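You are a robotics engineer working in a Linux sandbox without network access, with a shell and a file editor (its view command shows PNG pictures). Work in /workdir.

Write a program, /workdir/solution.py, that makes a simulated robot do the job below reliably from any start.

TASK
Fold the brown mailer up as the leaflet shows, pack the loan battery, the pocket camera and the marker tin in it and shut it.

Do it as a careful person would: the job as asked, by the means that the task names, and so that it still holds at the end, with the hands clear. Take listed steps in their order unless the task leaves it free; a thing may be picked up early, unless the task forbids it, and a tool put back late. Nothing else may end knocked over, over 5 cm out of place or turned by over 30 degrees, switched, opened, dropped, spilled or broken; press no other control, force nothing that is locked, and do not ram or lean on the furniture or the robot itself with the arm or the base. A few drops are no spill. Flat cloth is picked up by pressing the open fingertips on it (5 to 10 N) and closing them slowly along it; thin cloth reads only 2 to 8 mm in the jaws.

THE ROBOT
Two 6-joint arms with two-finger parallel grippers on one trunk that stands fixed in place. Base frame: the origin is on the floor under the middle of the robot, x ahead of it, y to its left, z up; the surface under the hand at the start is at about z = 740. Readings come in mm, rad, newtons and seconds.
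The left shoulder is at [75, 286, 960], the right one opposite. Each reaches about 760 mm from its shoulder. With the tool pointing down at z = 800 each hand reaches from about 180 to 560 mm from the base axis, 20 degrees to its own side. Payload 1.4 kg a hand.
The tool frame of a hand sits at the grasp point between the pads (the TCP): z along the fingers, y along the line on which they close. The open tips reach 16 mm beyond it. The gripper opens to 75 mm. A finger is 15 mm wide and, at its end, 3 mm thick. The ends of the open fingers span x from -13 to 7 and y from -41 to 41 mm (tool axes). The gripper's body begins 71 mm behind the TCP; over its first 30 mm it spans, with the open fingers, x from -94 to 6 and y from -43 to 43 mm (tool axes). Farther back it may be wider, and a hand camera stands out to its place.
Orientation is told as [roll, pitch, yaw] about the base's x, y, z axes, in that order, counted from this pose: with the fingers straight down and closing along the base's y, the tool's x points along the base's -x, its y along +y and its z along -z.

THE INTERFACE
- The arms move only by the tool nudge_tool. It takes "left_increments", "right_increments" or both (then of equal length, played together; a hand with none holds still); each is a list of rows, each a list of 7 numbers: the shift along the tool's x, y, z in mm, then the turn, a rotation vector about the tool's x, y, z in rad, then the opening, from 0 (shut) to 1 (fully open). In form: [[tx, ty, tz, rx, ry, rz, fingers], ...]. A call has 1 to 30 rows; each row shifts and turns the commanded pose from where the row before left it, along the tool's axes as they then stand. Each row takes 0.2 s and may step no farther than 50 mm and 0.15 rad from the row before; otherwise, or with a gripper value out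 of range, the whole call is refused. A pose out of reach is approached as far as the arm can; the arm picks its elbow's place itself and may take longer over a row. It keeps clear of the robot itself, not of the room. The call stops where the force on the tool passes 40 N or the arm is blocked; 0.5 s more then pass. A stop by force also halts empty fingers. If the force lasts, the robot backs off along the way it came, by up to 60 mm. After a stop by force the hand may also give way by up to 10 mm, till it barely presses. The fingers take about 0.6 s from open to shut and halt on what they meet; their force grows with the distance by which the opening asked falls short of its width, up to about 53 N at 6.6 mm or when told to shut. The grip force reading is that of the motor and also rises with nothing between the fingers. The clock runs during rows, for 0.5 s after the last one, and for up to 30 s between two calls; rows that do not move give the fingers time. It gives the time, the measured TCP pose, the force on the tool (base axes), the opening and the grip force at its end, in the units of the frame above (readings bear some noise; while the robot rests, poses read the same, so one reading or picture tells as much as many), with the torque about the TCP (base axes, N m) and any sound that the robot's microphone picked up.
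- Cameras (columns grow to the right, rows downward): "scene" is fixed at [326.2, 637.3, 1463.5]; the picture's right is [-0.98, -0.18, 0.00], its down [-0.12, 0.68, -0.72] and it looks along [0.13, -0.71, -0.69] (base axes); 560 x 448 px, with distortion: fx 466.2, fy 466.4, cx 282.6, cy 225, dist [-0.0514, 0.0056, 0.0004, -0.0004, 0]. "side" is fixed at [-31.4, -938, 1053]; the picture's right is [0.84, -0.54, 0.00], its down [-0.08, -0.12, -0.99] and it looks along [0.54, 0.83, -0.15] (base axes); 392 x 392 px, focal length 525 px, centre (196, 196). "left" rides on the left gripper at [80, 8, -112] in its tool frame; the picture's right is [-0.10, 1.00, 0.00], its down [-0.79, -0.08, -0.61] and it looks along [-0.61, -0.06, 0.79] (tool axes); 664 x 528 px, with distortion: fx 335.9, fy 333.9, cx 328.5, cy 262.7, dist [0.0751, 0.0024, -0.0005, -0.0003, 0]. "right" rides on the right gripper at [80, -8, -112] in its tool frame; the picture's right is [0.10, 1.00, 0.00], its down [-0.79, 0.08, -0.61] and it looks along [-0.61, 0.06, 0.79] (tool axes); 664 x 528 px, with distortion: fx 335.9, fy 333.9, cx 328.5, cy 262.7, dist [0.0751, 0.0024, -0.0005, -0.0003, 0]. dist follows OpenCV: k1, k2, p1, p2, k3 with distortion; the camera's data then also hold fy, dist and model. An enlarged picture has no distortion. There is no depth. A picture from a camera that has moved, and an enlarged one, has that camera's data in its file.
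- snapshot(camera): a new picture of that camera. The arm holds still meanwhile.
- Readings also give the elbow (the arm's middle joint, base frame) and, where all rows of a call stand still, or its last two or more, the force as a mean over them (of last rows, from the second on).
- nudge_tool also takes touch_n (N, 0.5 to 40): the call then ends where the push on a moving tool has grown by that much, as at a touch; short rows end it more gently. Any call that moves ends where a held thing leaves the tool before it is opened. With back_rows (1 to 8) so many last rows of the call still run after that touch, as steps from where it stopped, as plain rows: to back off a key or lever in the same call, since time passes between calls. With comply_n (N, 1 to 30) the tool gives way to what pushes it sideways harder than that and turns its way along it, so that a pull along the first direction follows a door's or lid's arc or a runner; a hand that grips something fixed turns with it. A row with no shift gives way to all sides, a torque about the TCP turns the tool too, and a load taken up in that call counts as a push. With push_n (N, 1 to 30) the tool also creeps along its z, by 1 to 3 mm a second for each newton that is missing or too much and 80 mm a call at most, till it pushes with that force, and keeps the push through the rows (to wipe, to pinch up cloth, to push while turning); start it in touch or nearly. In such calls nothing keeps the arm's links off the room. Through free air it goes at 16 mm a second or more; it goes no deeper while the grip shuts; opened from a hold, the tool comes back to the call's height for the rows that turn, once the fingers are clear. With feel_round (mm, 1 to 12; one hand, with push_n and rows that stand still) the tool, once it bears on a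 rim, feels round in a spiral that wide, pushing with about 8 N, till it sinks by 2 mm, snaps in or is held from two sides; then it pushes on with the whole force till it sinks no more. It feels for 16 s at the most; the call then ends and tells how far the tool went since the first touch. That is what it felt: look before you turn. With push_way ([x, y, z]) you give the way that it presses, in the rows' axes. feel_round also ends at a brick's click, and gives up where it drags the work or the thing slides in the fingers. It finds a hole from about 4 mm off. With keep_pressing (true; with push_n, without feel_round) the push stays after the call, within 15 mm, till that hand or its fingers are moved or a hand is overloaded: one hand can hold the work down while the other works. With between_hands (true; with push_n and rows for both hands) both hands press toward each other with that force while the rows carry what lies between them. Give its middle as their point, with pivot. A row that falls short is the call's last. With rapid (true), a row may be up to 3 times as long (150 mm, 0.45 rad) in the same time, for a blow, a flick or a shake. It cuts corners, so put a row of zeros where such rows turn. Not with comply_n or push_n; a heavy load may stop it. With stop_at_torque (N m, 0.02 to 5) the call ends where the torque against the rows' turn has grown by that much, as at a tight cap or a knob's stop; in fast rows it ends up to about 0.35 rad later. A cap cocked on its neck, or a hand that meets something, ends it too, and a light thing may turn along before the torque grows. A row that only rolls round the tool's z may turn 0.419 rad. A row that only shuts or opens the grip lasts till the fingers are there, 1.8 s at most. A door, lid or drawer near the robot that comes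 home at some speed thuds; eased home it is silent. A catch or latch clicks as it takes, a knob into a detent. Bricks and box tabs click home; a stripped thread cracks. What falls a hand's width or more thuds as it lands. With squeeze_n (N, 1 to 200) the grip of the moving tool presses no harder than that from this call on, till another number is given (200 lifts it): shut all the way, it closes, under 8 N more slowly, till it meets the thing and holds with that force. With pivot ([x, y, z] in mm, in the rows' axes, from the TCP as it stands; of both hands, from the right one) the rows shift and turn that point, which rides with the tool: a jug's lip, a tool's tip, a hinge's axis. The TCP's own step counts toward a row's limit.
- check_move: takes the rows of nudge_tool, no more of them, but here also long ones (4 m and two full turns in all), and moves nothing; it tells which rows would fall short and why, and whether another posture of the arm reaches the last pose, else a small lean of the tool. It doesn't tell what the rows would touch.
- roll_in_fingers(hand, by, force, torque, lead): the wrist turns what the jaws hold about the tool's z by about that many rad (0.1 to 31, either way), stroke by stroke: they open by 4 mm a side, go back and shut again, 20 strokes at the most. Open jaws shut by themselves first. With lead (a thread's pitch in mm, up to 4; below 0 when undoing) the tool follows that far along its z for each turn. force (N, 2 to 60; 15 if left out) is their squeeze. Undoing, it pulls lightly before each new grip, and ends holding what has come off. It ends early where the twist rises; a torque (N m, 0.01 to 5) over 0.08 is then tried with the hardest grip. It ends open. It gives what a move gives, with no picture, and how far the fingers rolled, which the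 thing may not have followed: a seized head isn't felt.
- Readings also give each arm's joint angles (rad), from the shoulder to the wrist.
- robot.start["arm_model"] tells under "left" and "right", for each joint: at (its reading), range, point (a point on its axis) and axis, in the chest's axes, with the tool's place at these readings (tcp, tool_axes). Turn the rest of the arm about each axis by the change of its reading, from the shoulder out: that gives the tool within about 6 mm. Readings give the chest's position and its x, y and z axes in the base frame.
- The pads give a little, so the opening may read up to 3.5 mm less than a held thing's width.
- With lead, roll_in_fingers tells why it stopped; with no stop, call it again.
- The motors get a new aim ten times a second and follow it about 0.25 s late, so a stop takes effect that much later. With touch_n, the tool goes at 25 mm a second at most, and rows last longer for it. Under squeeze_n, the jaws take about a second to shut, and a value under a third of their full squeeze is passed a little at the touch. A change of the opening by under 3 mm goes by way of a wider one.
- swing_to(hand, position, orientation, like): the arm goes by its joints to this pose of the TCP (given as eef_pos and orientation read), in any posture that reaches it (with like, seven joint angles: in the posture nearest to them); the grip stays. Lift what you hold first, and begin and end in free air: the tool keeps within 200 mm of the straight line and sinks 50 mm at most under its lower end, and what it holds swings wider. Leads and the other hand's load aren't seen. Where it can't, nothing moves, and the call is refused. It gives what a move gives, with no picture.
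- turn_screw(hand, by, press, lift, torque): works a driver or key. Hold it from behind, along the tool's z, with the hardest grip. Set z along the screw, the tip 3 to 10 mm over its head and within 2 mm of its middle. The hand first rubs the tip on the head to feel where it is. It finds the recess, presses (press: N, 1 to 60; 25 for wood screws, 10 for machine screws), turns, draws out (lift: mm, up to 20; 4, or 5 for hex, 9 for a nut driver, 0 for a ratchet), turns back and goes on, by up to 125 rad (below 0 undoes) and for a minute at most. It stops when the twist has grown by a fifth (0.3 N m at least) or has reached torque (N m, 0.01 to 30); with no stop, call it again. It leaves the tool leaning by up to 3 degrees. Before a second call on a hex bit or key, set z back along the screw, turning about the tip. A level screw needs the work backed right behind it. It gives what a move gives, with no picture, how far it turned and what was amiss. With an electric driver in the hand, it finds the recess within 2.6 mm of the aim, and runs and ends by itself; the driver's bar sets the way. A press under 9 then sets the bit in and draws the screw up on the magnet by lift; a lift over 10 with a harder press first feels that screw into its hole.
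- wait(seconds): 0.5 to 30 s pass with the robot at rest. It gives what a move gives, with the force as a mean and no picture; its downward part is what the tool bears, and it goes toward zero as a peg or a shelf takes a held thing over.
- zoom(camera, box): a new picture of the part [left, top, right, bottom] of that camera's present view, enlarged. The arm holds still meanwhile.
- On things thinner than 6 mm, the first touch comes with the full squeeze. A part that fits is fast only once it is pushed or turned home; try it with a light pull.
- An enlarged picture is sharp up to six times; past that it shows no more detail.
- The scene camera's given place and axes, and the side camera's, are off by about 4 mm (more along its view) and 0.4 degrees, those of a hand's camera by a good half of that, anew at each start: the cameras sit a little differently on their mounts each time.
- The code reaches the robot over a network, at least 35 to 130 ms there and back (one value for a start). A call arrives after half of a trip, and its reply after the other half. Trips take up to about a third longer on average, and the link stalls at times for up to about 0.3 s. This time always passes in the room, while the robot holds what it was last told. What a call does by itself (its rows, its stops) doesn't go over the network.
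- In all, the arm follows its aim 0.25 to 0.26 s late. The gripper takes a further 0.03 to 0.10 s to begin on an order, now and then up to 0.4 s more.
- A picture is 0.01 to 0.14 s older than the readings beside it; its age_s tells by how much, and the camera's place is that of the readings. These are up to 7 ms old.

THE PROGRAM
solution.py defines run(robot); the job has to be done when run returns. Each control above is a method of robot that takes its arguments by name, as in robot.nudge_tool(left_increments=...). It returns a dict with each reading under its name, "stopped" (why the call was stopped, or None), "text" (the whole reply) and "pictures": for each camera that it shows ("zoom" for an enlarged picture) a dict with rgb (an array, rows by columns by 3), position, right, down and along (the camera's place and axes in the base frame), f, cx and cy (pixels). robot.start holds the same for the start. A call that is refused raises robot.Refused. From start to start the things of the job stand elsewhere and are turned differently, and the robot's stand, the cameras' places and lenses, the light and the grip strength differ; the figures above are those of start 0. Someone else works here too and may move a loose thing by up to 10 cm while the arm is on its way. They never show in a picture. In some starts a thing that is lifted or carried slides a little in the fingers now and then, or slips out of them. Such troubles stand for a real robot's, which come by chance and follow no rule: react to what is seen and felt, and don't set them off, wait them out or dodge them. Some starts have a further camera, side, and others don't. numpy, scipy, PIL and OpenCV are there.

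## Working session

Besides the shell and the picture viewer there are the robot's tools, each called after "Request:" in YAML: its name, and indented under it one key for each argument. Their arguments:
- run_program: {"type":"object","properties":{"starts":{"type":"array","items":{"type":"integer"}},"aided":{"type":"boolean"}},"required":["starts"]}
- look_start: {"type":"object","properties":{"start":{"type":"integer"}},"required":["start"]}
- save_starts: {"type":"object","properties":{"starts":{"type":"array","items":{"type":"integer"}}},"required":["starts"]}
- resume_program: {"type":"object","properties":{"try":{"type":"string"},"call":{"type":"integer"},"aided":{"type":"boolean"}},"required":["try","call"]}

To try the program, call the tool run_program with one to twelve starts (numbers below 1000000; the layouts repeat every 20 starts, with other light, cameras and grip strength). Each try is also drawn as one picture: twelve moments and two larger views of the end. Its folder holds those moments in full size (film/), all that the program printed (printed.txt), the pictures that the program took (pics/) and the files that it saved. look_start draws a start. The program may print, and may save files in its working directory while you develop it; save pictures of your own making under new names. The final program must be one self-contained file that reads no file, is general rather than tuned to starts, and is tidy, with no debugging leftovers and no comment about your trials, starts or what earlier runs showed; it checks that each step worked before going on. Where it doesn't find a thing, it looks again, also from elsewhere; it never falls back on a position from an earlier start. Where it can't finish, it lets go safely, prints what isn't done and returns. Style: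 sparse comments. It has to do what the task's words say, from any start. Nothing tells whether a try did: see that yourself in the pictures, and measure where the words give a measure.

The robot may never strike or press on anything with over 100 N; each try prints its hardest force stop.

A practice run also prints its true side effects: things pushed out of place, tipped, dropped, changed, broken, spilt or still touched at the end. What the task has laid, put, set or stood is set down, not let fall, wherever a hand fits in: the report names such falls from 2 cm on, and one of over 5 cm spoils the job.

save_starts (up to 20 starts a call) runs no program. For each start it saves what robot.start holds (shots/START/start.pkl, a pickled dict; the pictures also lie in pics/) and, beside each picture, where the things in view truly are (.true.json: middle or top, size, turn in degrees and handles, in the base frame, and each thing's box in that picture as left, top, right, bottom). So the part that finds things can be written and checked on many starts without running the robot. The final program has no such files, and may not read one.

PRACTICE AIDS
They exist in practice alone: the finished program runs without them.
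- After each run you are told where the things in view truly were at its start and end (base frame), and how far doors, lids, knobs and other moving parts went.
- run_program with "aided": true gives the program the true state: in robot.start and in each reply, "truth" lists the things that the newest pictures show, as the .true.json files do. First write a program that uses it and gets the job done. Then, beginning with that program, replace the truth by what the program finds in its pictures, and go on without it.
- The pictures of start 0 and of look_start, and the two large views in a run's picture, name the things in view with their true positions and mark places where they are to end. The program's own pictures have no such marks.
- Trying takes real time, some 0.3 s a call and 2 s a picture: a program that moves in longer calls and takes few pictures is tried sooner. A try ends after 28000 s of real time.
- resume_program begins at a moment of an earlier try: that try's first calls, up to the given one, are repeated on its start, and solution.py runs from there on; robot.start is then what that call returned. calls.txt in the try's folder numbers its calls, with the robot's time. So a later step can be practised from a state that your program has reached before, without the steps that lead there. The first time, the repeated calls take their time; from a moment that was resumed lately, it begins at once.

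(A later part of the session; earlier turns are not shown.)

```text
truly, parts that move: brown mailer right outer wall turns from 90 (shut) to 0 (open) degrees: -0 at the start, -0.7 to 90.5 on the way, 89.5 at the end; brown mailer right wall top turns from 90 (shut) to 0 (open) degrees: -0 at the start, -0.2 to 100.7 on the way, 94.8 at the end; brown mailer right back ear turns from 90 (shut) to 0 (open) degrees: 0 at the start, -17.2 to 148.9 on the way, 89.4 at the end; brown mailer right inner wall turns from 90 (shut) to 0 (open) degrees: -0 at the start, -0.1 to 107.8 on the way, 84.4 at the end; brown mailer right front ear turns from 90 (shut) to 0 (open) degrees: -0 at the start, -19.8 to 152 on the way, 89.4 at the end; brown mailer back wall turns from 90 (shut) to 0 (open) degrees: -0 at the start, -0.5 to 92.1 on the way, 90.3 at the end; brown mailer front wall turns from 90 (shut) to 0 (open) degrees: 0 at the start, 0 to 149.4 on the way, 87.7 at the end; brown mailer right lid wing turns from 90 (shut) to 0 (open) degrees: 0 at the start, -2.2 to 172 on the way, 93 at the end
The mailer is folded, packed and shut.
END t 1382.1 calls 697 cpu 34

start 127: the program ran to its end; ended at 1106 s after 568 calls; force stops 0; side effects: none; picture: runs/081_start127/film.png
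truly, at the start (base frame, mm): brown mailer middle [395.0, -2.0, 741.0], turned -111.0 degrees; loan battery middle [515.0, 233.0, 753.0], turned 94.0 degrees; brown mailer inside top [398.0, -3.0, 742.0], turned -111.0 degrees; pocket camera middle [550.0, -244.0, 754.0], turned 24.0 degrees; marker tin middle [474.0, -214.0, 752.0], turned -76.0 degrees; brown mailer left front ear middle [366.0, 133.0, 741.0], turned to -0.0 degrees (shut 90.0, open 0.0); brown mailer front wall middle [323.0, 26.0, 741.0], turned to 0.0 degrees (shut 90.0, open 0.0); brown mailer left outer wall middle [439.0, 112.0, 741.0], turned to -0.0 degrees (shut 90.0, open 0.0); brown mailer left wall top middle [449.0, 138.0, 741.0], turned to -0.0 degrees (shut 90.0, open 0.0); marker block middle [359.0, -495.0, 752.0], turned 82.0 degrees; brown mailer left inner wall middle [459.0, 164.0, 741.0], turned to 0.0 degrees (shut 90.0, open 0.0); marker block middle [359.0, -595.0, 752.0], turned 6.0 degrees; brown mailer left back ear middle [507.0, 79.0, 741.0], turned to 0.0 degrees (shut 90.0, open 0.0); brown mailer right front ear middle [283.0, -82.0, 741.0], turned to -0.0 degrees (shut 90.0, open 0.0); marker block middle [414.0, -395.0, 752.0], turned 96.0 degrees; brown mailer back wall middle [467.0, -30.0, 741.0], turned to -0.0 degrees (shut 90.0, open 0.0)
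truly, at the end (base frame, mm): brown mailer middle [418.0, 20.0, 741.0], turned -86.0 degrees; loan battery middle [416.0, 80.0, 755.0], turned -172.0 degrees; brown mailer inside top [422.0, 20.0, 742.0], turned -86.0 degrees; pocket camera middle [414.0, -34.0, 756.0], turned -91.0 degrees; marker tin middle [429.0, 23.0, 754.0], turned -99.0 degrees; marker block middle [414.0, -395.0, 752.0], turned 96.0 degrees; new filter middle [414.0, 425.0, 747.0], turned -90.0 degrees; marker block middle [359.0, -495.0, 752.0], turned 82.0 degrees; brown mailer left wall top middle [412.0, 114.0, 793.0], turned to 91.7 degrees (shut 90.0, open 0.0); brown mailer left front ear middle [382.0, 112.0, 767.0], turned to 89.4 degrees (shut 90.0, open 0.0); marker block middle [494.0, -395.0, 752.0], turned -174.0 degrees; brown mailer left outer wall middle [412.0, 116.0, 767.0], turned to 89.5 degrees (shut 90.0, open 0.0); lens hood middle [444.0, 585.0, 864.0], turned -90.0 degrees; cracked filter middle [444.0, 585.0, 861.0], turned -90.0 degrees; brown mailer left inner wall middle [412.0, 111.0, 768.0], turned to 87.5 degrees (shut 90.0, open 0.0); brown mailer left lid wing middle [412.0, 107.0, 772.0], turned to 92.2 degrees (shut 90.0, open 0.0)
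truly, parts that move: brown mailer left front ear turns from 90 (shut) to 0 (open) degrees: -0 at the start, -13.9 to 144 on the way, 89.4 at the end; brown mailer front wall turns from 90 (shut) to 0 (open) degrees: 0 at the start, 0 to 147.6 on the way, 86.6 at the end; brown mailer left outer wall turns from 90 (shut) to 0 (open) degrees: -0 at the start, -0.7 to 90.5 on the way, 89.5 at the end; brown mailer left wall top turns from 90 (shut) to 0 (open) degrees: -0 at the start, -1.1 to 101.1 on the way, 91.7 at the end; brown mailer left inner wall turns from 90 (shut) to 0 (open) degrees: 0 at the start, 0 to 109.2 on the way, 87.5 at the end; brown mailer left back ear turns from 90 (shut) to 0 (open) degrees: 0 at the start, -13.7 to 145.3 on the way, 89.5 at the end; brown mailer right front ear turns from 90 (shut) to 0 (open) degrees: -0 at the start, -13.9 to 147.2 on the way, 89.4 at the end; brown mailer back wall turns from 90 (shut) to 0 (open) degrees: -0 at the start, -0.6 to 92.1 on the way, 91.4 at the end
The mailer is folded, packed and shut.
END t 1105.6 calls 568 cpu 20

start 128: the program ran to its end; ended at 449 s after 243 calls; force stops 0; side effects: kit box on the floor; picture: runs/081_start128/film.png
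truly, at the start (base frame, mm): brown mailer middle [446.0, 58.0, 741.0], turned -58.0 degrees; loan battery middle [708.0, 207.0, 753.0], turned 13.0 degrees; brown mailer inside top [449.0, 60.0, 742.0], turned -58.0 degrees; pocket camera middle [356.0, -228.0, 754.0], turned -100.0 degrees; marker tin middle [688.0, -151.0, 752.0], turned 161.0 degrees; brown mailer left front ear middle [321.0, 117.0, 741.0], turned to -0.0 degrees (shut 90.0, open 0.0); marker block middle [409.0, -495.0, 752.0], turned 82.0 degrees; brown mailer left outer wall middle [382.0, 162.0, 741.0], turned to -0.0 degrees (shut 90.0, open 0.0); brown mailer left wall top middle [367.0, 186.0, 741.0], turned to -0.0 degrees (shut 90.0, open 0.0); marker block middle [409.0, -595.0, 752.0], turned 6.0 degrees; brown mailer left inner wall middle [352.0, 210.0, 741.0], turned to 0.0 degrees (shut 90.0, open 0.0); brown mailer front wall middle [381.0, 18.0, 741.0], turned to 0.0 degrees (shut 90.0, open 0.0); brown mailer left back ear middle [449.0, 196.0, 741.0], turned to 0.0 degrees (shut 90.0, open 0.0); marker block middle [464.0, -395.0, 752.0], turned 96.0 degrees; marker block middle [409.0, -695.0, 752.0], turned -6.0 degrees; brown mailer back wall middle [511.0, 99.0, 741.0], turned to -0.0 degrees (shut 90.0, open 0.0)
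truly, at the end (base frame, mm): brown mailer middle [192.0, 360.0, 1.0], turned 96.0 degrees; loan battery middle [708.0, 207.0, 753.0], turned 13.0 degrees; brown mailer inside top [188.0, 359.0, 2.0], turned 96.0 degrees; pocket camera middle [539.0, -257.0, 754.0], turned -84.0 degrees; marker tin middle [688.0, -151.0, 752.0], turned 161.0 degrees; marker block middle [464.0, -395.0, 752.0], turned 96.0 degrees; new filter middle [464.0, 425.0, 747.0], turned -90.0 degrees; marker block middle [409.0, -495.0, 752.0], turned 82.0 degrees; marker block middle [544.0, -395.0, 752.0], turned -174.0 degrees; lens hood middle [494.0, 585.0, 864.0], turned -90.0 degrees; cracked filter middle [494.0, 585.0, 861.0], turned -90.0 degrees; imager lens middle [494.0, 585.0, 832.0], turned -90.0 degrees; marker block middle [409.0, -595.0, 752.0], turned 6.0 degrees; lamp ring middle [494.0, 585.0, 803.0], turned -90.0 degrees; marker block middle [624.0, -395.0, 752.0], turned -85.0 degrees; marker block middle [409.0, -695.0, 752.0], turned -6.0 degrees
truly, parts that move: brown mailer left front ear turns from 90 (shut) to 0 (open) degrees: -0 at the start, -0 to 1.2 on the way, 0.9 at the end; brown mailer left outer wall turns from 90 (shut) to 0 (open) degrees: -0 at the start, -0.8 to 3 on the way, 0.8 at the end; brown mailer left wall top turns from 90 (shut) to 0 (open) degrees: -0 at the start, -0.1 to 1.1 on the way, 0.9 at the end; brown mailer left inner wall turns from 90 (shut) to 0 (open) degrees: 0 at the start, 0 to 0.9 on the way, 0.9 at the end; brown mailer front wall turns from 90 (shut) to 0 (open) degrees: 0 at the start, -0.1 to 4.5 on the way, -0.1 at the end; brown mailer left back ear turns from 90 (shut) to 0 (open) degrees: 0 at the start,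 0 to 0.1 on the way, 0.1 at the end; brown mailer back wall turns from 90 (shut) to 0 (open) degrees: -0 at the start, -0.7 to 89.4 on the way, 40.6 at the end; brown mailer left lid wing turns from 90 (shut) to 0 (open) degrees: 0 at the start, 0 to 2.6 on the way, 1.4 at the end
Stopped: could not raise the front wall. Not done: raise the front wall and fold the ears in; fold and lock the side walls; pack the battery, the camera and the tin; fold the wings; shut the lid.
END t 448.7 calls 243 cpu 26

start 130: the program ran to its end; ended at 1217 s after 571 calls; force stops 0; side effects: none; picture: runs/081_start130/film.png
truly, at the start (base frame, mm): brown mailer middle [467.0, 37.0, 741.0], turned -116.0 degrees; loan battery middle [693.0, 303.0, 753.0], turned -99.0 degrees; brown mailer inside top [471.0, 35.0, 742.0], turned -116.0 degrees; pocket camera middle [522.0, -161.0, 754.0], turned 23.0 degrees; marker tin middle [618.0, -160.0, 752.0], turned 147.0 degrees; marker block middle [409.0, -545.0, 752.0], turned 6.0 degrees; marker block middle [409.0, -445.0, 752.0], turned 82.0 degrees; brown mailer left front ear middle [451.0, 174.0, 741.0], turned to -0.0 degrees (shut 90.0, open 0.0); brown mailer front wall middle [399.0, 71.0, 741.0], turned to 0.0 degrees (shut 90.0, open 0.0); marker block middle [409.0, -645.0, 752.0], turned -6.0 degrees; brown mailer left outer wall middle [522.0, 146.0, 741.0], turned to -0.0 degrees (shut 90.0, open 0.0); brown mailer left wall top middle [534.0, 172.0, 741.0], turned to -0.0 degrees (shut 90.0, open 0.0); brown mailer left inner wall middle [546.0, 196.0, 741.0], turned to -0.0 degrees (shut 90.0, open 0.0); brown mailer right front ear middle [348.0, -33.0, 741.0], turned to -0.0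 degrees (shut 90.0, open 0.0); marker block middle [464.0, -345.0, 752.0], turned 96.0 degrees; brown mailer left back ear middle [586.0, 107.0, 741.0], turned to 0.0 degrees (shut 90.0, open 0.0)
truly, at the end (base frame, mm): brown mailer middle [413.0, 18.0, 741.0], turned -93.0 degrees; loan battery middle [419.0, 77.0, 755.0], turned 178.0 degrees; brown mailer inside top [417.0, 18.0, 742.0], turned -93.0 degrees; pocket camera middle [420.0, -39.0, 756.0], turned 90.0 degrees; marker tin middle [419.0, 19.0, 754.0], turned 124.0 degrees; marker block middle [409.0, -445.0, 752.0], turned 82.0 degrees; marker block middle [464.0, -345.0, 752.0], turned 96.0 degrees; brown mailer left wall top middle [417.0, 112.0, 793.0], turned to 91.9 degrees (shut 90.0, open 0.0); brown mailer left front ear middle [386.0, 114.0, 768.0], turned to 89.4 degrees (shut 90.0, open 0.0); new filter middle [464.0, 475.0, 747.0], turned -90.0 degrees; brown mailer left outer wall middle [418.0, 114.0, 767.0], turned to 89.5 degrees (shut 90.0, open 0.0); brown mailer left inner wall middle [417.0, 109.0, 768.0], turned to 87.3 degrees (shut 90.0, open 0.0); brown mailer left lid wing middle [417.0, 105.0, 772.0], turned to 92.2 degrees (shut 90.0, open 0.0); marker block middle [409.0, -545.0, 752.0], turned 6.0 degrees; brown mailer right wall top middle [408.0, -75.0, 793.0], turned to 90.0 degrees (shut 90.0, open 0.0); brown mailer left back ear middle [446.0, 111.0, 765.0], turned to 89.4 degrees (shut 90.0, open 0.0)
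truly, parts that move: brown mailer left front ear turns from 90 (shut) to 0 (open) degrees: -0 at the start, -23.8 to 144.2 on the way, 89.4 at the end; brown mailer front wall turns from 90 (shut) to 0 (open) degrees: 0 at the start, 0 to 150.8 on the way, 84.1 at the end; brown mailer left outer wall turns from 90 (shut) to 0 (open) degrees: -0 at the start, -0.1 to 90.5 on the way, 89.5 at the end; brown mailer left wall top turns from 90 (shut) to 0 (open) degrees: -0 at the start, -0.1 to 100.8 on the way, 91.9 at the end; brown mailer left inner wall turns from 90 (shut) to 0 (open) degrees: -0 at the start, -0 to 103.5 on the way, 87.3 at the end; brown mailer right front ear turns from 90 (shut) to 0 (open) degrees: -0 at the start, -23.8 to 151.4 on the way, 89.4 at the end; brown mailer left back ear turns from 90 (shut) to 0 (open) degrees: 0 at the start, -14.3 to 146.6 on the way, 89.4 at the end; brown mailer right inner wall turns from 90 (shut) to 0 (open) degrees: -0 at the start, -0.1 to 107 on the way, 89.2 at the end
The mailer is folded, packed and shut.
END t 1216.5 calls 571 cpu 33

start 134: the program ran to its end; ended at 1077 s after 523 calls; force stops 0; side effects: none; picture: runs/081_start134/film.png
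truly, at the start (base frame, mm): brown mailer middle [397.0, 130.0, 741.0], turned -105.0 degrees; loan battery middle [466.0, 350.0, 753.0], turned 179.0 degrees; brown mailer inside top [401.0, 129.0, 742.0], turned -105.0 degrees; pocket camera middle [566.0, -256.0, 753.0], turned 8.0 degrees; marker tin middle [519.0, -162.0, 752.0], turned 42.0 degrees; marker block middle [359.0, -545.0, 752.0], turned 6.0 degrees; marker block middle [359.0, -445.0, 752.0], turned 82.0 degrees; marker block middle [359.0, -645.0, 752.0], turned -6.0 degrees; marker block middle [414.0, -345.0, 752.0], turned 96.0 degrees; brown mailer front wall middle [323.0, 149.0, 741.0], turned to 0.0 degrees (shut 90.0, open 0.0); brown mailer left front ear middle [353.0, 260.0, 741.0], turned to -0.0 degrees (shut 90.0, open 0.0); brown mailer right front ear middle [295.0, 37.0, 741.0], turned to 0.0 degrees (shut 90.0, open 0.0); marker block middle [494.0, -345.0, 752.0], turned -174.0 degrees; brown mailer left outer wall middle [428.0, 248.0, 741.0], turned to 0.0 degrees (shut 90.0, open 0.0); brown mailer right outer wall middle [366.0, 12.0, 741.0], turned to 0.0 degrees (shut 90.0, open 0.0); brown mailer left wall top middle [435.0, 275.0, 741.0], turned to -0.0 degrees (shut 90.0, open 0.0)
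truly, at the end (base frame, mm): brown mailer middle [403.0, 31.0, 741.0], turned -91.0 degrees; loan battery middle [406.0, 88.0, 755.0], turned 179.0 degrees; brown mailer inside top [407.0, 31.0, 742.0], turned -91.0 degrees; pocket camera middle [402.0, -30.0, 756.0], turned -89.0 degrees; marker tin middle [407.0, 30.0, 754.0], turned 17.0 degrees; marker block middle [414.0, -345.0, 752.0], turned 96.0 degrees; marker block middle [359.0, -445.0, 752.0], turned 82.0 degrees; brown mailer left wall top middle [404.0, 125.0, 793.0], turned to 89.6 degrees (shut 90.0, open 0.0); new filter middle [414.0, 475.0, 747.0], turned -90.0 degrees; brown mailer left front ear middle [372.0, 125.0, 768.0], turned to 89.4 degrees (shut 90.0, open 0.0); marker block middle [494.0, -345.0, 752.0], turned -174.0 degrees; brown mailer left outer wall middle [404.0, 127.0, 767.0], turned to 89.5 degrees (shut 90.0, open 0.0); marker block middle [359.0, -545.0, 752.0], turned 6.0 degrees; brown mailer left inner wall middle [404.0, 122.0, 768.0], turned to 89.6 degrees (shut 90.0, open 0.0); brown mailer left lid wing middle [403.0, 118.0, 772.0], turned to 92.8 degrees (shut 90.0, open 0.0); brown mailer left back ear middle [432.0, 125.0, 765.0], turned to 89.5 degrees (shut 90.0, open 0.0)
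truly, parts that move: brown mailer front wall turns from 90 (shut) to 0 (open) degrees: 0 at the start, 0 to 149.7 on the way, 83.8 at the end; brown mailer left front ear turns from 90 (shut) to 0 (open) degrees: -0 at the start, -20.5 to 148.5 on the way, 89.4 at the end; brown mailer right front ear turns from 90 (shut) to 0 (open) degrees: 0 at the start, -20.5 to 146.7 on the way, 89.4 at the end; brown mailer left outer wall turns from 90 (shut) to 0 (open) degrees: 0 at the start, -0.1 to 90.5 on the way, 89.5 at the end; brown mailer right outer wall turns from 90 (shut) to 0 (open) degrees: 0 at the start, -0.5 to 90.5 on the way, 89.5 at the end; brown mailer left wall top turns from 90 (shut) to 0 (open) degrees: -0 at the start, -0.2 to 96 on the way, 89.6 at the end; brown mailer left inner wall turns from 90 (shut) to 0 (open) degrees: -0 at the start, -0 to 108.2 on the way, 89.6 at the end; brown mailer left back ear turns from 90 (shut) to 0 (open) degrees: 0 at the start, -14.1 to 152.8 on the way, 89.5 at the end
The mailer is folded, packed and shut.
END t 1077.1 calls 523 cpu 22

start 136: the program ran to its end; ended at 177 s after 122 calls; force stops 0; side effects: none; picture: runs/081_start136/film.png
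truly, at the start (base frame, mm): brown mailer middle [290.0, 19.0, 741.0], turned -74.0 degrees; loan battery middle [528.0, 292.0, 753.0], turned -151.0 degrees; brown mailer inside top [294.0, 20.0, 742.0], turned -74.0 degrees; pocket camera middle [490.0, -225.0, 754.0], turned 49.0 degrees; marker tin middle [259.0, -168.0, 752.0], turned 147.0 degrees; brown mailer right wall top middle [331.0, -125.0, 741.0], turned to -0.0 degrees (shut 90.0, open 0.0); brown mailer right inner wall middle [339.0, -152.0, 741.0], turned to -0.0 degrees (shut 90.0, open 0.0); brown mailer right outer wall middle [324.0, -98.0, 741.0], turned to -0.0 degrees (shut 90.0, open 0.0); brown mailer right front ear middle [249.0, -112.0, 741.0], turned to -0.0 degrees (shut 90.0, open 0.0); brown mailer right back ear middle [394.0, -71.0, 741.0], turned to 0.0 degrees (shut 90.0, open 0.0); brown mailer left outer wall middle [257.0, 137.0, 741.0], turned to 0.0 degrees (shut 90.0, open 0.0); brown mailer left wall top middle [249.0, 164.0, 741.0], turned to 0.0 degrees (shut 90.0, open 0.0); brown mailer left front ear middle [186.0, 110.0, 741.0], turned to -0.0 degrees (shut 90.0, open 0.0); brown mailer left inner wall middle [242.0, 190.0, 741.0], turned to 0.0 degrees (shut 90.0, open 0.0); brown mailer left back ear middle [331.0, 151.0, 741.0], turned to 0.0 degrees (shut 90.0, open 0.0); brown mailer front wall middle [217.0, -2.0, 741.0], turned to -0.0 degrees (shut 90.0, open 0.0)
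truly, at the end (base frame, mm): brown mailer middle [290.0, 19.0, 741.0], turned -74.0 degrees; loan battery middle [528.0, 292.0, 753.0], turned -151.0 degrees; brown mailer inside top [294.0, 20.0, 742.0], turned -74.0 degrees; pocket camera middle [490.0, -225.0, 754.0], turned 49.0 degrees; marker tin middle [259.0, -168.0, 752.0], turned 147.0 degrees; marker block middle [364.0, -395.0, 752.0], turned 96.0 degrees; new filter middle [364.0, 425.0, 747.0], turned -90.0 degrees; brown mailer left inner wall middle [242.0, 190.0, 741.0], turned to 0.0 degrees (shut 90.0, open 0.0); marker block middle [444.0, -395.0, 752.0], turned -174.0 degrees; marker block middle [309.0, -495.0, 752.0], turned 82.0 degrees; brown mailer left wall top middle [249.0, 164.0, 741.0], turned to 0.0 degrees (shut 90.0, open 0.0); brown mailer left back ear middle [331.0, 151.0, 741.0], turned to 0.0 degrees (shut 90.0, open 0.0); brown mailer right inner wall middle [339.0, -152.0, 741.0], turned to -0.0 degrees (shut 90.0, open 0.0); brown mailer left outer wall middle [257.0, 137.0, 741.0], turned to 0.0 degrees (shut 90.0, open 0.0); lens hood middle [394.0, 585.0, 864.0], turned -90.0 degrees; brown mailer left lid wing middle [410.0, 164.0, 741.0], turned to 0.0 degrees (shut 90.0, open 0.0)
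truly, parts that move: brown mailer right wall top turns from 90 (shut) to 0 (open) degrees: -0 at the start, -0 to -0 on the way, -0 at the end; brown mailer right inner wall turns from 90 (shut) to 0 (open) degrees: -0 at the start, -0 to -0 on the way, -0 at the end; brown mailer right outer wall turns from 90 (shut) to 0 (open) degrees: -0 at the start, -0 to -0 on the way, -0 at the end; brown mailer right front ear turns from 90 (shut) to 0 (open) degrees: -0 at the start, -0 to -0 on the way, -0 at the end; brown mailer right back ear turns from 90 (shut) to 0 (open) degrees: 0 at the start, 0 to 0 on the way, 0 at the end; brown mailer left outer wall turns from 90 (shut) to 0 (open) degrees: 0 at the start, 0 to 0 on the way, 0 at the end; brown mailer left wall top turns from 90 (shut) to 0 (open) degrees: 0 at the start, 0 to 0 on the way, 0 at the end; brown mailer left front ear turns from 90 (shut) to 0 (open) degrees: -0 at the start, -0 to -0 on the way, -0 at the end
Stopped: the tin was not found. Not done: lay the blank out; raise the back wall; make room at the sides; raise the front wall and fold the ears in; fold and lock the side walls; pack the battery, the camera and the tin; fold the wings; shut the lid.
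END t 177.3 calls 122 cpu 12

start 125: the program ran to its end; ended at 645 s after 321 calls; force stops 0; side effects: kit tin on the floor; picture: runs/081_start125/film.png
truly, at the start (base frame, mm): brown mailer middle [405.0, 183.0, 741.0], turned 145.0 degrees; loan battery middle [399.0, 390.0, 753.0], turned -133.0 degrees; brown mailer inside top [403.0, 180.0, 742.0], turned 145.0 degrees; pocket camera middle [551.0, -106.0, 754.0], turned -3.0 degrees; marker tin middle [467.0, -110.0, 752.0], turned 22.0 degrees; brown mailer tuck flap middle [275.0, -1.0, 741.0], turned to -0.0 degrees (shut 90.0, open 0.0); brown mailer lid middle [317.0, 58.0, 741.0], turned to -0.0 degrees (shut 90.0, open 0.0); brown mailer left lid wing middle [404.0, -5.0, 741.0], turned to 0.0 degrees (shut 90.0, open 0.0); brown mailer right lid wing middle [229.0, 118.0, 741.0], turned to 0.0 degrees (shut 90.0, open 0.0); brown mailer right front ear middle [354.0, 311.0, 741.0], turned to -0.0 degrees (shut 90.0, open 0.0); brown mailer right outer wall middle [306.0, 253.0, 741.0], turned to -0.0 degrees (shut 90.0, open 0.0); brown mailer right wall top middle [282.0, 270.0, 741.0], turned to -0.0 degrees (shut 90.0, open 0.0); brown mailer back wall middle [361.0, 120.0, 741.0], turned to -0.0 degrees (shut 90.0, open 0.0); brown mailer right inner wall middle [260.0, 286.0, 741.0], turned to -0.0 degrees (shut 90.0, open 0.0); brown mailer right back ear middle [268.0, 188.0, 741.0], turned to 0.0 degrees (shut 90.0, open 0.0); brown mailer front wall middle [449.0, 246.0, 741.0], turned to 0.0 degrees (shut 90.0, open 0.0)
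truly, at the end (base frame, mm): brown mailer middle [350.0, 52.0, 741.0], turned -86.0 degrees; loan battery middle [493.0, 386.0, 753.0], turned -169.0 degrees; brown mailer inside top [354.0, 52.0, 742.0], turned -86.0 degrees; pocket camera middle [603.0, -142.0, 754.0], turned -75.0 degrees; marker tin middle [310.0, 32.0, 12.0], turned 30.0 degrees; marker block middle [359.0, -395.0, 752.0], turned 82.0 degrees; marker block middle [414.0, -295.0, 752.0], turned 96.0 degrees; brown mailer left inner wall middle [338.0, 229.0, 742.0], turned to 0.3 degrees (shut 90.0, open 0.0); brown mailer left wall top middle [340.0, 202.0, 741.0], turned to 0.3 degrees (shut 90.0, open 0.0); brown mailer left lid wing middle [460.0, 165.0, 820.0], turned to 1.4 degrees (shut 90.0, open 0.0); brown mailer left outer wall middle [342.0, 173.0, 741.0], turned to 0.5 degrees (shut 90.0, open 0.0); marker block middle [359.0, -495.0, 752.0], turned 6.0 degrees; brown mailer left front ear middle [267.0, 162.0, 741.0], turned to 0.9 degrees (shut 90.0, open 0.0); brown mailer left back ear middle [409.0, 171.0, 759.0], turned to 0.0 degrees (shut 90.0, open 0.0); marker block middle [494.0, -295.0, 752.0], turned -174.0 degrees; brown mailer right inner wall middle [361.0, -123.0, 755.0], turned to 3.7 degrees (shut 90.0, open 0.0)
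truly, parts that move: brown mailer tuck flap turns from 90 (shut) to 0 (open) degrees: -0 at the start, -0 to 2 on the way, 1.2 at the end; brown mailer lid turns from 90 (shut) to 0 (open) degrees: -0 at the start, -0.9 to 8.2 on the way, 0.9 at the end; brown mailer left lid wing turns from 90 (shut) to 0 (open) degrees: 0 at the start, 0 to 6.5 on the way, 1.4 at the end; brown mailer right lid wing turns from 90 (shut) to 0 (open) degrees: 0 at the start, 0 to 0.1 on the way, 0 at the end; brown mailer right front ear turns from 90 (shut) to 0 (open) degrees: -0 at the start, -0.9 to 6.1 on the way, 1.2 at the end; brown mailer right outer wall turns from 90 (shut) to 0 (open) degrees: -0 at the start, -0.1 to 8.5 on the way, 0.7 at the end; brown mailer right wall top turns from 90 (shut) to 0 (open) degrees: -0 at the start, -0.2 to 48.9 on the way, 21.6 at the end; brown mailer back wall turns from 90 (shut) to 0 (open) degrees: -0 at the start, -1.7 to 94.2 on the way, 49.4 at the end
Stopped: could not start the front and back creases. Not done: raise the back wall; make room at the sides; raise the front wall and fold the ears in; fold and lock the side walls; pack the battery, the camera and the tin; fold the wings; shut the lid.
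END t 645.1 calls 321 cpu 17

start 126: the program ran to its end; ended at 1137 s after 537 calls; force stops 1, the hardest at 40 N; side effects: none; picture: runs/081_start126/film.png
truly, at the start (base frame, mm): brown mailer middle [473.0, -163.0, 741.0], turned -63.0 degrees; loan battery middle [568.0, 258.0, 753.0], turned -11.0 degrees; brown mailer inside top [476.0, -161.0, 742.0], turned -63.0 degrees; pocket camera middle [699.0, -172.0, 755.0], turned 112.0 degrees; marker tin middle [624.0, -271.0, 752.0], turned -46.0 degrees; brown mailer right front ear middle [459.0, -300.0, 741.0], turned to 0.0 degrees (shut 90.0, open 0.0); brown mailer front wall middle [405.0, -198.0, 741.0], turned to 0.0 degrees (shut 90.0, open 0.0); brown mailer left inner wall middle [391.0, -5.0, 741.0], turned to -0.0 degrees (shut 90.0, open 0.0); brown mailer left wall top middle [403.0, -30.0, 741.0], turned to -0.0 degrees (shut 90.0, open 0.0); brown mailer left front ear middle [352.0, -95.0, 741.0], turned to -0.0 degrees (shut 90.0, open 0.0); brown mailer right outer wall middle [529.0, -271.0, 741.0], turned to 0.0 degrees (shut 90.0, open 0.0); brown mailer left outer wall middle [416.0, -55.0, 741.0], turned to -0.0 degrees (shut 90.0, open 0.0); brown mailer right wall top middle [542.0, -296.0, 741.0], turned to -0.0 degrees (shut 90.0, open 0.0); marker block middle [464.0, -445.0, 752.0], turned 96.0 degrees; brown mailer right inner wall middle [555.0, -321.0, 741.0], turned to -0.0 degrees (shut 90.0, open 0.0); brown mailer left back ear middle [486.0, -26.0, 741.0], turned to -0.0 degrees (shut 90.0, open 0.0)
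truly, at the end (base frame, mm): brown mailer middle [409.0, -13.0, 741.0], turned -85.0 degrees; loan battery middle [418.0, 41.0, 755.0], turned 2.0 degrees; brown mailer inside top [413.0, -13.0, 742.0], turned -85.0 degrees; pocket camera middle [410.0, -68.0, 756.0], turned 91.0 degrees; marker tin middle [418.0, -14.0, 754.0], turned -38.0 degrees; marker block middle [464.0, -445.0, 752.0], turned 96.0 degrees; lens hood middle [494.0, 535.0, 864.0], turned -90.0 degrees; brown mailer right wall top middle [418.0, -107.0, 793.0], turned to 90.5 degrees (shut 90.0, open 0.0); brown mailer right front ear middle [386.0, -109.0, 768.0], turned to 89.4 degrees (shut 90.0, open 0.0); imager lens middle [494.0, 535.0, 832.0], turned -90.0 degrees; brown mailer right outer wall middle [418.0, -109.0, 767.0], turned to 89.5 degrees (shut 90.0, open 0.0); brown mailer right inner wall middle [417.0, -104.0, 768.0], turned to 88.7 degrees (shut 90.0, open 0.0); brown mailer right lid wing middle [416.0, -99.0, 772.0], turned to 94.0 degrees (shut 90.0, open 0.0); marker block middle [409.0, -545.0, 752.0], turned 82.0 degrees; brown mailer left wall top middle [401.0, 80.0, 793.0], turned to 90.3 degrees (shut 90.0, open 0.0); brown mailer left front ear middle [369.0, 77.0, 768.0], turned to 89.4 degrees (shut 90.0, open 0.0)
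truly, parts that move: brown mailer right front ear turns from 90 (shut) to 0 (open) degrees: 0 at the start, -18.3 to 148.8 on the way, 89.4 at the end; brown mailer front wall turns from 90 (shut) to 0 (open) degrees: 0 at the start, 0 to 148.9 on the way, 83.8 at the end; brown mailer left inner wall turns from 90 (shut) to 0 (open) degrees: -0 at the start, -0 to 107.3 on the way, 88.9 at the end; brown mailer left wall top turns from 90 (shut) to 0 (open) degrees: -0 at the start, -0.1 to 101.8 on the way, 90.3 at the end; brown mailer left front ear turns from 90 (shut) to 0 (open) degrees: -0 at the start, -18.3 to 147.3 on the way, 89.4 at the end; brown mailer right outer wall turns from 90 (shut) to 0 (open) degrees: 0 at the start, -0.6 to 90.5 on the way, 89.5 at the end; brown mailer left outer wall turns from 90 (shut) to 0 (open) degrees: -0 at the start, -0.4 to 90.5 on the way, 89.5 at the end; brown mailer right wall top turns from 90 (shut) to 0 (open) degrees: -0 at the start, -0.1 to 93.9 on the way, 90.5 at the end
The mailer is folded, packed and shut.
END t 1136.5 calls 537 cpu 24

start 133: the program ran to its end; ended at 1211 s after 590 calls; force stops 0; side effects: none; picture: runs/081_start133/film.png
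truly, at the start (base frame, mm): brown mailer middle [397.0, 64.0, 741.0], turned 137.0 degrees; loan battery middle [526.0, 234.0, 753.0], turned 5.0 degrees; brown mailer inside top [394.0, 61.0, 742.0], turned 137.0 degrees; pocket camera middle [456.0, -211.0, 754.0], turned 132.0 degrees; marker tin middle [528.0, -125.0, 752.0], turned 75.0 degrees; marker block middle [309.0, -545.0, 752.0], turned 82.0 degrees; marker block middle [364.0, -445.0, 752.0], turned 96.0 degrees; marker block middle [309.0, -645.0, 752.0], turned 6.0 degrees; marker block middle [444.0, -445.0, 752.0], turned -174.0 degrees; brown mailer right outer wall middle [307.0, 147.0, 741.0], turned to -0.0 degrees (shut 90.0, open 0.0); brown mailer right back ear middle [261.0, 87.0, 741.0], turned to 0.0 degrees (shut 90.0, open 0.0); brown mailer right wall top middle [286.0, 166.0, 741.0], turned to -0.0 degrees (shut 90.0, open 0.0); brown mailer right inner wall middle [266.0, 185.0, 741.0], turned to 0.0 degrees (shut 90.0, open 0.0); brown mailer right front ear middle [363.0, 198.0, 741.0], turned to -0.0 degrees (shut 90.0, open 0.0); brown mailer back wall middle [344.0, 7.0, 741.0], turned to -0.0 degrees (shut 90.0, open 0.0); brown mailer right lid wing middle [214.0, 23.0, 741.0], turned to 0.0 degrees (shut 90.0, open 0.0)
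truly, at the end (base frame, mm): brown mailer middle [410.0, -8.0, 741.0], turned -86.0 degrees; loan battery middle [414.0, 48.0, 755.0], turned 1.0 degrees; brown mailer inside top [414.0, -8.0, 742.0], turned -86.0 degrees; pocket camera middle [419.0, -67.0, 756.0], turned 96.0 degrees; marker tin middle [419.0, -10.0, 754.0], turned 62.0 degrees; new filter middle [364.0, 375.0, 747.0], turned -90.0 degrees; marker block middle [364.0, -445.0, 752.0], turned 96.0 degrees; lens hood middle [394.0, 535.0, 864.0], turned -90.0 degrees; cracked filter middle [394.0, 535.0, 861.0], turned -90.0 degrees; imager lens middle [394.0, 535.0, 832.0], turned -90.0 degrees; lamp ring middle [394.0, 535.0, 803.0], turned -90.0 degrees; marker block middle [444.0, -445.0, 752.0], turned -174.0 degrees; marker block middle [309.0, -545.0, 752.0], turned 82.0 degrees; brown mailer right wall top middle [416.0, -102.0, 793.0], turned to 93.7 degrees (shut 90.0, open 0.0); brown mailer right front ear middle [385.0, -104.0, 767.0], turned to 89.4 degrees (shut 90.0, open 0.0); brown mailer left wall top middle [404.0, 85.0, 793.0], turned to 88.2 degrees (shut 90.0, open 0.0)
truly, parts that move: brown mailer right outer wall turns from 90 (shut) to 0 (open) degrees: -0 at the start, -0 to 90.5 on the way, 89.5 at the end; brown mailer right back ear turns from 90 (shut) to 0 (open) degrees: 0 at the start, -13.3 to 141.7 on the way, 89.5 at the end; brown mailer right wall top turns from 90 (shut) to 0 (open) degrees: -0 at the start, -0.1 to 100.8 on the way, 93.7 at the end; brown mailer right inner wall turns from 90 (shut) to 0 (open) degrees: 0 at the start, -0.1 to 108 on the way, 85.5 at the end; brown mailer right front ear turns from 90 (shut) to 0 (open) degrees: -0 at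 the start, -14.9 to 150.2 on the way, 89.4 at the end; brown mailer back wall turns from 90 (shut) to 0 (open) degrees: -0 at the start, -0.5 to 92.1 on the way, 91.4 at the end; brown mailer right lid wing turns from 90 (shut) to 0 (open) degrees: 0 at the start, -13.3 to 172 on the way, 93.2 at the end; brown mailer front wall turns from 90 (shut) to 0 (open) degrees: 0 at the start, 0 to 148.1 on the way, 84.5 at the end
The mailer is folded, packed and shut.
END t 1211.4 calls 590 cpu 26

start 138: the program ran to its end; ended at 845 s after 400 calls; force stops 2, the hardest at 40 N; side effects: none; picture: runs/081_start138/film.png
truly, at the start (base frame, mm): brown mailer middle [419.0, 41.0, 741.0], turned -118.0 degrees; loan battery middle [584.0, 137.0, 753.0], turned -79.0 degrees; brown mailer inside top [423.0, 39.0, 742.0], turned -118.0 degrees; pocket camera middle [566.0, -274.0, 754.0], turned -150.0 degrees; marker tin middle [361.0, -289.0, 752.0], turned -14.0 degrees; lens hood middle [444.0, 485.0, 864.0], turned -90.0 degrees; cracked filter middle [444.0, 485.0, 861.0], turned -90.0 degrees; imager lens middle [444.0, 485.0, 832.0], turned -90.0 degrees; brown mailer right inner wall middle [336.0, -116.0, 741.0], turned to 0.0 degrees (shut 90.0, open 0.0); brown mailer right wall top middle [349.0, -92.0, 741.0], turned to -0.0 degrees (shut 90.0, open 0.0); lamp ring middle [444.0, 485.0, 803.0], turned -90.0 degrees; brown mailer right back ear middle [432.0, -96.0, 741.0], turned to 0.0 degrees (shut 90.0, open 0.0); brown mailer right outer wall middle [362.0, -67.0, 741.0], turned to -0.0 degrees (shut 90.0, open 0.0); brown mailer right lid wing middle [506.0, -125.0, 741.0], turned to 0.0 degrees (shut 90.0, open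 0.0); brown mailer right front ear middle [298.0, -25.0, 741.0], turned to -0.0 degrees (shut 90.0, open 0.0); new filter middle [414.0, 325.0, 747.0], turned -90.0 degrees
truly, at the end (base frame, mm): brown mailer middle [277.0, 35.0, 789.0], turned -121.0 degrees; loan battery middle [626.0, 149.0, 753.0], turned -15.0 degrees; brown mailer inside top [279.0, 34.0, 785.0], turned -121.0 degrees; pocket camera middle [515.0, -357.0, 754.0], turned -98.0 degrees; marker tin middle [465.0, -289.0, 752.0], turned 18.0 degrees; lens hood middle [444.0, 485.0, 864.0], turned -90.0 degrees; new filter middle [414.0, 325.0, 747.0], turned -90.0 degrees; imager lens middle [444.0, 485.0, 832.0], turned -90.0 degrees; brown mailer left wall top middle [370.0, 149.0, 796.0], turned to 44.2 degrees (shut 90.0, open 0.0); brown mailer left front ear middle [339.0, 110.0, 832.0], turned to 83.7 degrees (shut 90.0, open 0.0); brown mailer left outer wall middle [347.0, 133.0, 792.0], turned to 21.8 degrees (shut 90.0, open 0.0); brown mailer left inner wall middle [390.0, 134.0, 806.0], turned to 30.8 degrees (shut 90.0, open 0.0); lamp ring middle [444.0, 485.0, 803.0], turned -90.0 degrees; brown mailer right inner wall middle [187.0, -118.0, 790.0], turned to 1.4 degrees (shut 90.0, open 0.0); marker block middle [414.0, -495.0, 752.0], turned 96.0 degrees; brown mailer right lid wing middle [325.0, -119.0, 741.0], turned to 0.9 degrees (shut 90.0, open 0.0)
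truly, parts that move: brown mailer right inner wall turns from 90 (shut) to 0 (open) degrees: 0 at the start, 0 to 1.4 on the way, 1.4 at the end; brown mailer right wall top turns from 90 (shut) to 0 (open) degrees: -0 at the start, -0.1 to 1.5 on the way, 1.4 at the end; brown mailer right back ear turns from 90 (shut) to 0 (open) degrees: 0 at the start, -13 to 145.3 on the way, 85.1 at the end; brown mailer right outer wall turns from 90 (shut) to 0 (open) degrees: -0 at the start, -0 to 5.8 on the way, 1.3 at the end; brown mailer right lid wing turns from 90 (shut) to 0 (open) degrees: 0 at the start, -13.6 to 37.8 on the way, 0.9 at the end; brown mailer right front ear turns from 90 (shut) to 0 (open) degrees: -0 at the start, -18.7 to 145.3 on the way, 80.4 at the end; brown mailer left front ear turns from 90 (shut) to 0 (open) degrees: -0 at the start, -18.7 to 145 on the way, 83.7 at the end; brown mailer left inner wall turns from 90 (shut) to 0 (open) degrees: 0 at the start, 0 to 62.7 on the way, 30.8 at the end
Stopped: could not lock the left side wall. Not done: fold and lock the side walls; pack the battery, the camera and the tin; fold the wings; shut the lid.
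END t 844.6 calls 400 cpu 47
```

```bash
cd /workdir/runs; for s in 123 136; do echo == $s; cut -c1-170 081_start$s/notes.txt | tail -45; done
```

```text
== 123
   90 hover tin 1.0 [ 0.2 -1.   0. ]
   93 width tin 44.7
   94 width tin 44.7
   95 put tin [-1.8  1.  -1.9]
   99 FOUND tin [ 618.8 -298.6] 1.0
   109 scene [ 0.   0.   0.1 -0.1  0.   0. ]
   114 support 307 71
  114 SEE  [337.4 -16.6 -90. ]
   114 STAGE raise the back wall 
   114 STEP start the front and back creases
   114 STEP lift a side flap
   117 hold 1 [-1.3  1.4 -0.5]
   125 support 194 65
  125 SEE  [337.6 -15.9 -90.2]
   125 STEP lift a side flap
   133 support 195 61
  133 SEE t-=2 [337.7 -16.  -90.1]
   133 STEP lift a side flap
   141 support 194 64
  141 SEE t+=5 t-=23 [337.9 -16.3 -90.1]
   154 hold -1 [ 2.6 -4.2 -1.6]
   161 hold -1 [ 0.5 -4.  -2.4]
   168 support 174 31
  168 SEE F=33 B=37 t+=1 w+=19 t-=20 [338.6 -12.1 -88.8]
   168 STEP raise the back wall
   171 hold -1 [ 2.4 -3.7 -1.8]
   179 support 106 10
  179 SEE F=36 B=87 lid=4 [335.9 -12.1 -88.9]
   179 STAGE make room at the sides 
   184 FOUND battery [248.9 183.9] 0.99
While trying to move the battery: there is no way to move it aside
   191 FOUND camera [ 376.  -334.2] 1.0
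   193 hover camera 1.0 [-1.5  2.1  2.3]
   196 width camera 35.5
   197 width camera 35.5
   198 put camera [ 0.8  0.9 -1. ]
   202 FOUND camera [ 492.3 -329.1] 1.0
   206 FOUND battery [248.8 184. ] 1.0
While trying to move the battery: there is no way to move it aside
   213 FOUND battery [248.9 184.5] 1.0
While trying to move the battery: there is no way to move it aside
   220 FOUND battery [248.5 183.5] 0.99
While trying to move the battery: there is no way to move it aside
Stopped: could not make room for folding. Not done: make room at the sides; raise the front wall and fold the ears in; fold and lock the side walls; pack the battery, the
END t 451.6 calls 228 cpu 13
== 136
   31 scene [-0.   0.  -0.1  0.1  0.9 -0. ]
   37 FOUND battery [523.4 294.6] 0.92
   40 FOUND camera [ 481.  -217.8] 1.0
   64 FOUND tin [ 381.5 -311.7] 0.57
   66 FOUND tin [570.8 -68.1] 0.68
   68 FOUND tin [610.   14.6] 0.62
   70 FOUND tin [619.7  33.9] 0.6
   72 FOUND tin [592.   84.5] 0.83
   74 FOUND tin [587.1  96.3] 0.76
   76 FOUND tin [475.9 313.9] 0.61
   78 FOUND tin [627.1 245.4] 0.63
   80 FOUND tin [581.2 340. ] 0.71
   82 FOUND tin [572.5 -45.6] 0.83
   84 FOUND tin [617.   35.3] 0.62
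   86 FOUND tin [598.7 197.2] 0.76
   88 FOUND tin [575.  -14.1] 0.76
   90 FOUND tin [618.6  37.2] 0.63
   91 settle left False 15.3
   92 settle left False 9.3
   93 settle left False 9.3
   96 FOUND tin [591.2  85.5] 0.68
   98 FOUND tin [591.  197.6] 0.68
   99 settle left False 8.9
   100 settle left False 9.4
   101 settle left False 9.4
   104 FOUND tin [592.5 107.8] 0.76
   106 FOUND tin [573.7 -24.4] 0.76
   108 FOUND tin [562.8 -39.7] 0.83
   110 FOUND tin [617.4  35.8] 0.64
   112 FOUND tin [592.5  86.4] 0.83
   114 FOUND tin [599.8  87.1] 0.76
   116 FOUND tin [597.3 209.8] 0.68
   118 FOUND tin [602.3 224.6] 0.76
Stopped: the tin was not found. Not done: lay the blank out; raise the back wall; make room at the sides; raise the front wall and fold the ears in; fold and lock the sid
   121 settle left False 6.0
END t 177.3 calls 122 cpu 12
```

```bash
cd /workdir/runs; for s in 128 125; do echo == $s; cut -c1-150 081_start$s/notes.txt | tail -50; done; echo == 138;  cut -c1-200 081_start138/notes.txt | tail -28; echo == 126; grep -n -B3 -A3 -i "while\|heard" 081_start126/notes.txt | cut -c1-160 | head -50
```

```text
== 128
   192 support 0 1
   192 support 0 11
   192 support 0 11
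  192 SEE  [227.9 103.2 -84.1]
   192 STEP raise the front wall
   192 realign -100 -177 6
   SHORT 195 right hand out of reach, approached as far as the arm can: row 10 (row 10: the arm would meet the robot's body; short by 24.0 mm and 0.10
   195 settle right True 36.4
   196 settle right True 36.4
   SHORT 197 right hand out of reach, approached as far as the arm can: row 1 (row 1: the arm would meet the robot's body; short by 17.0 mm and 0.052 
   198 settle right True 34.5
   SHORT 199 right hand out of reach, approached as far as the arm can: row 1 (row 1: the arm would meet the robot's body; short by 17.0 mm and 0.052 
   200 settle right True 34.4
   SHORT 201 right hand out of reach, approached as far as the arm can: row 1 (row 1: the arm would meet the robot's body; short by 17.0 mm and 0.052 
   202 settle right True 34.4
   SHORT 203 right hand out of reach, approached as far as the arm can: row 1 (row 1: the arm would meet the robot's body; short by 16.0 mm and 0.052 
   204 settle right True 34.4
   SHORT 205 right hand out of reach, approached as far as the arm can: row 1 (row 1: the arm would meet the robot's body; short by 17.0 mm and 0.052 
While trying to raise the front wall: the arm does not get there
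   209 settle right True 1.4
   210 settle right True 1.4
   216 support 0 1
   216 support 0 1
   216 support 0 0
   216 support 0 0
  216 SEE  [227.9 103.2 -84.1]
   216 STEP raise the front wall
   216 realign -100 -177 6
   SHORT 219 right hand out of reach, approached as far as the arm can: row 10 (row 10: the arm would meet the robot's body; short by 22.0 mm and 0.10
   219 settle right True 34.5
   220 settle right True 34.3
   SHORT 221 right hand out of reach, approached as far as the arm can: row 1 (row 1: the arm would meet the robot's body; short by 17.0 mm and 0.052 
   222 settle right True 34.2
   SHORT 223 right hand out of reach, approached as far as the arm can: row 1 (row 1: the arm would meet the robot's body; short by 18.0 mm and 0.052 
   224 settle right True 34.2
   SHORT 225 right hand out of reach, approached as far as the arm can: row 1 (row 1: the arm would meet the robot's body; short by 17.0 mm and 0.052 
   226 settle right True 34.2
   SHORT 227 right hand out of reach, approached as far as the arm can: row 1 (row 1: the arm would meet the robot's body; short by 17.0 mm and 0.052 
   228 settle right True 34.2
   SHORT 229 right hand out of reach, approached as far as the arm can: row 1 (row 1: the arm would meet the robot's body; short by 18.0 mm and 0.052 
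While trying to raise the front wall: the arm does not get there
   233 settle right True 0.9
   234 settle right True 1.0
   240 support 0 0
   240 support 0 0
   240 support 0 5
   240 support 0 6
  240 SEE  [227.9 103.2 -84.1]
Stopped: could not raise the front wall. Not done: raise the front wall and fold the ears in; fold and lock the side walls; pack the battery, the came
END t 448.7 calls 243 cpu 26
== 125
   136 FOUND battery [490.5 388.8] 1.0
   139 FOUND tin [ 511.8 -160.4] 1.0
   141 hover tin 1.0 [-1.6 -0.4  0. ]
   144 width tin 44.2
   145 width tin 44.2
   146 put tin [0.9 2.4 0.3]
   150 FOUND tin [ 279.9 -147. ] 1.0
   153 FOUND tin [ 279.4 -147. ] 1.0
   155 hover tin 0.96 [0.4 3.2 0. ]
   158 width tin 44.4
   159 width tin 44.4
   160 put tin [ 0.1 -0.2 -2.1]
   164 FOUND tin [ 277.4 -109.6] 1.0
   178 scene [-0.   0.   0.1 -0.1 -0.3 -0. ]
   183 support 413 25
  183 SEE  [400.1  26.1 -91.4]
   183 STAGE raise the back wall 
   183 STEP start the front and back creases
   183 STEP lift a side flap
   186 hold -1 [ 1.5  0.1 -3.4]
   194 support 270 42
  194 SEE  [400.5  26.7 -91.4]
   194 STEP lift a side flap
   202 support 226 67
  202 SEE t+=3 [400.8  26.6 -91.4]
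   202 STEP lift a side flap
   210 support 266 47
  210 SEE t+=24 [400.8  27.  -91.4]
   223 hold 1 [ 0.9 -3.3 -1.6]
   230 hold 1 [ 1.2 -2.2 -2.4]
   237 support 214 45
  237 SEE B=44 [372.8  18.2 -86.9]
   237 STEP start the front and back creases
   250 hold 1 [ 2.9 -2.  -1.4]
   257 hold 1 [ 2.3 -1.  -1.7]
   264 support 215 31
  264 SEE B=48 [364.8  24.5 -86.7]
   264 STEP start the front and back creases
   277 hold 1 [ 2.4 -1.6 -1.5]
   284 hold 1 [ 2.8 -0.9 -1.6]
   291 support 168 40
  291 SEE  [352.8  38.2 -85.4]
   291 STEP start the front and back creases
   HEARD 298 thud
   304 hold 1 [ 2.2 -3.  -1.7]
   311 hold 1 [ 1.3 -1.5 -1.7]
   318 support 164 28
  318 SEE B=50 [346.2  51.2 -86.1]
Stopped: could not start the front and back creases. Not done: raise the back wall; make room at the sides; raise the front wall and fold the ears in;
END t 645.1 calls 321 cpu 17
== 138
   356 support 67 198
   356 support 42 200
   356 support 64 210
   356 support 60 200
  356 SEE F=61 o+=35 fe-=90 o-=7 t-=58 i-=79 [ 350.6  -39.5 -123.7]
   356 STEP lock the left side wall
While trying to lock the left side wall: stopped in row 3 (right hand): the force on the tool passed its limit at 40 N (the readings are from after the stop); the commanded pose is now the measured on
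   366 settle right True 5.8
   367 settle right True 5.8
   371 settle left True 6.7
   372 settle left True 6.6
   378 support 64 285
   378 support 59 270
   378 support 40 255
   378 support 52 275
  378 SEE o-=0 t-=80 [ 341.1  -30.3 -125.8]
   378 STEP lock the left side wall
   SHORT 381 right hand out of reach, approached as far as the arm can: row 2 (row 2: the arm would meet the robot's body; short by 18.0 mm and 0.052 rad)
   381 hold 1 [-0.2 -1.5  0.4]
   394 support 49 121
   394 support 87 145
   394 support 87 145
   394 support 59 132
  394 SEE F=81 B=105 o-=30 t-=56 [ 330.9   -4.  -122.2]
Stopped: could not lock the left side wall. Not done: fold and lock the side walls; pack the battery, the camera and the tin; fold the wings; shut the lid.
   397 settle right True 10.9
   398 settle right True 10.7
END t 844.6 calls 400 cpu 47
== 126
67-  211 SEE F=89 t-=28 [396.1  -6.7 -88.8]
68-   211 STEP straighten the wing
69-   214 hold -1 [ 1.  -3.9 -1.2]
70:While trying to straighten the wing: the fingers missed the card
71-   225 support 362 84
72-  225 SEE B=65 w+=-6 t-=13 [395.1 -22.1 -90.7]
73-   225 STEP fold the right front ear
--
99-   296 hold 1 [ 5.3 -0.8 -0.6]
100-   304 support 240 15
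101-  304 SEE lid=3 be-=89 t-=24 [399.7 -22.9 -91. ]
102:While trying to raise the first side wall: stopped in row 3 (left hand): the force on the tool passed its limit at 40 N (the readings are from after the sto
103-   310 settle right True 3.3
104-   311 settle right True 2.9
105-   315 settle left True 6.8
--
110-   325 hold 1 [ 2.8  0.2 -0.5]
111-   335 support 271 19
112-  335 SEE B=87 be-=88 o-=39 [400.  -21.1 -91.2]
113:   HEARD 343 click
114-   348 support 220 44
115-  348 SEE fe-=90 be-=90 o-=90 t-=90 i-=90 [400.8 -19.9 -91.5]
116-   350 STEP lock the right side wall
117:   HEARD 365 click
118-   370 support 262 32
119-  370 SEE B=84 lid=-1 fe+=90 o+=90 t+=90 i+=90 w+=79 [400.9 -17.5 -91.6]
120-   372 STAGE pack the battery, the camera and the tin 
```

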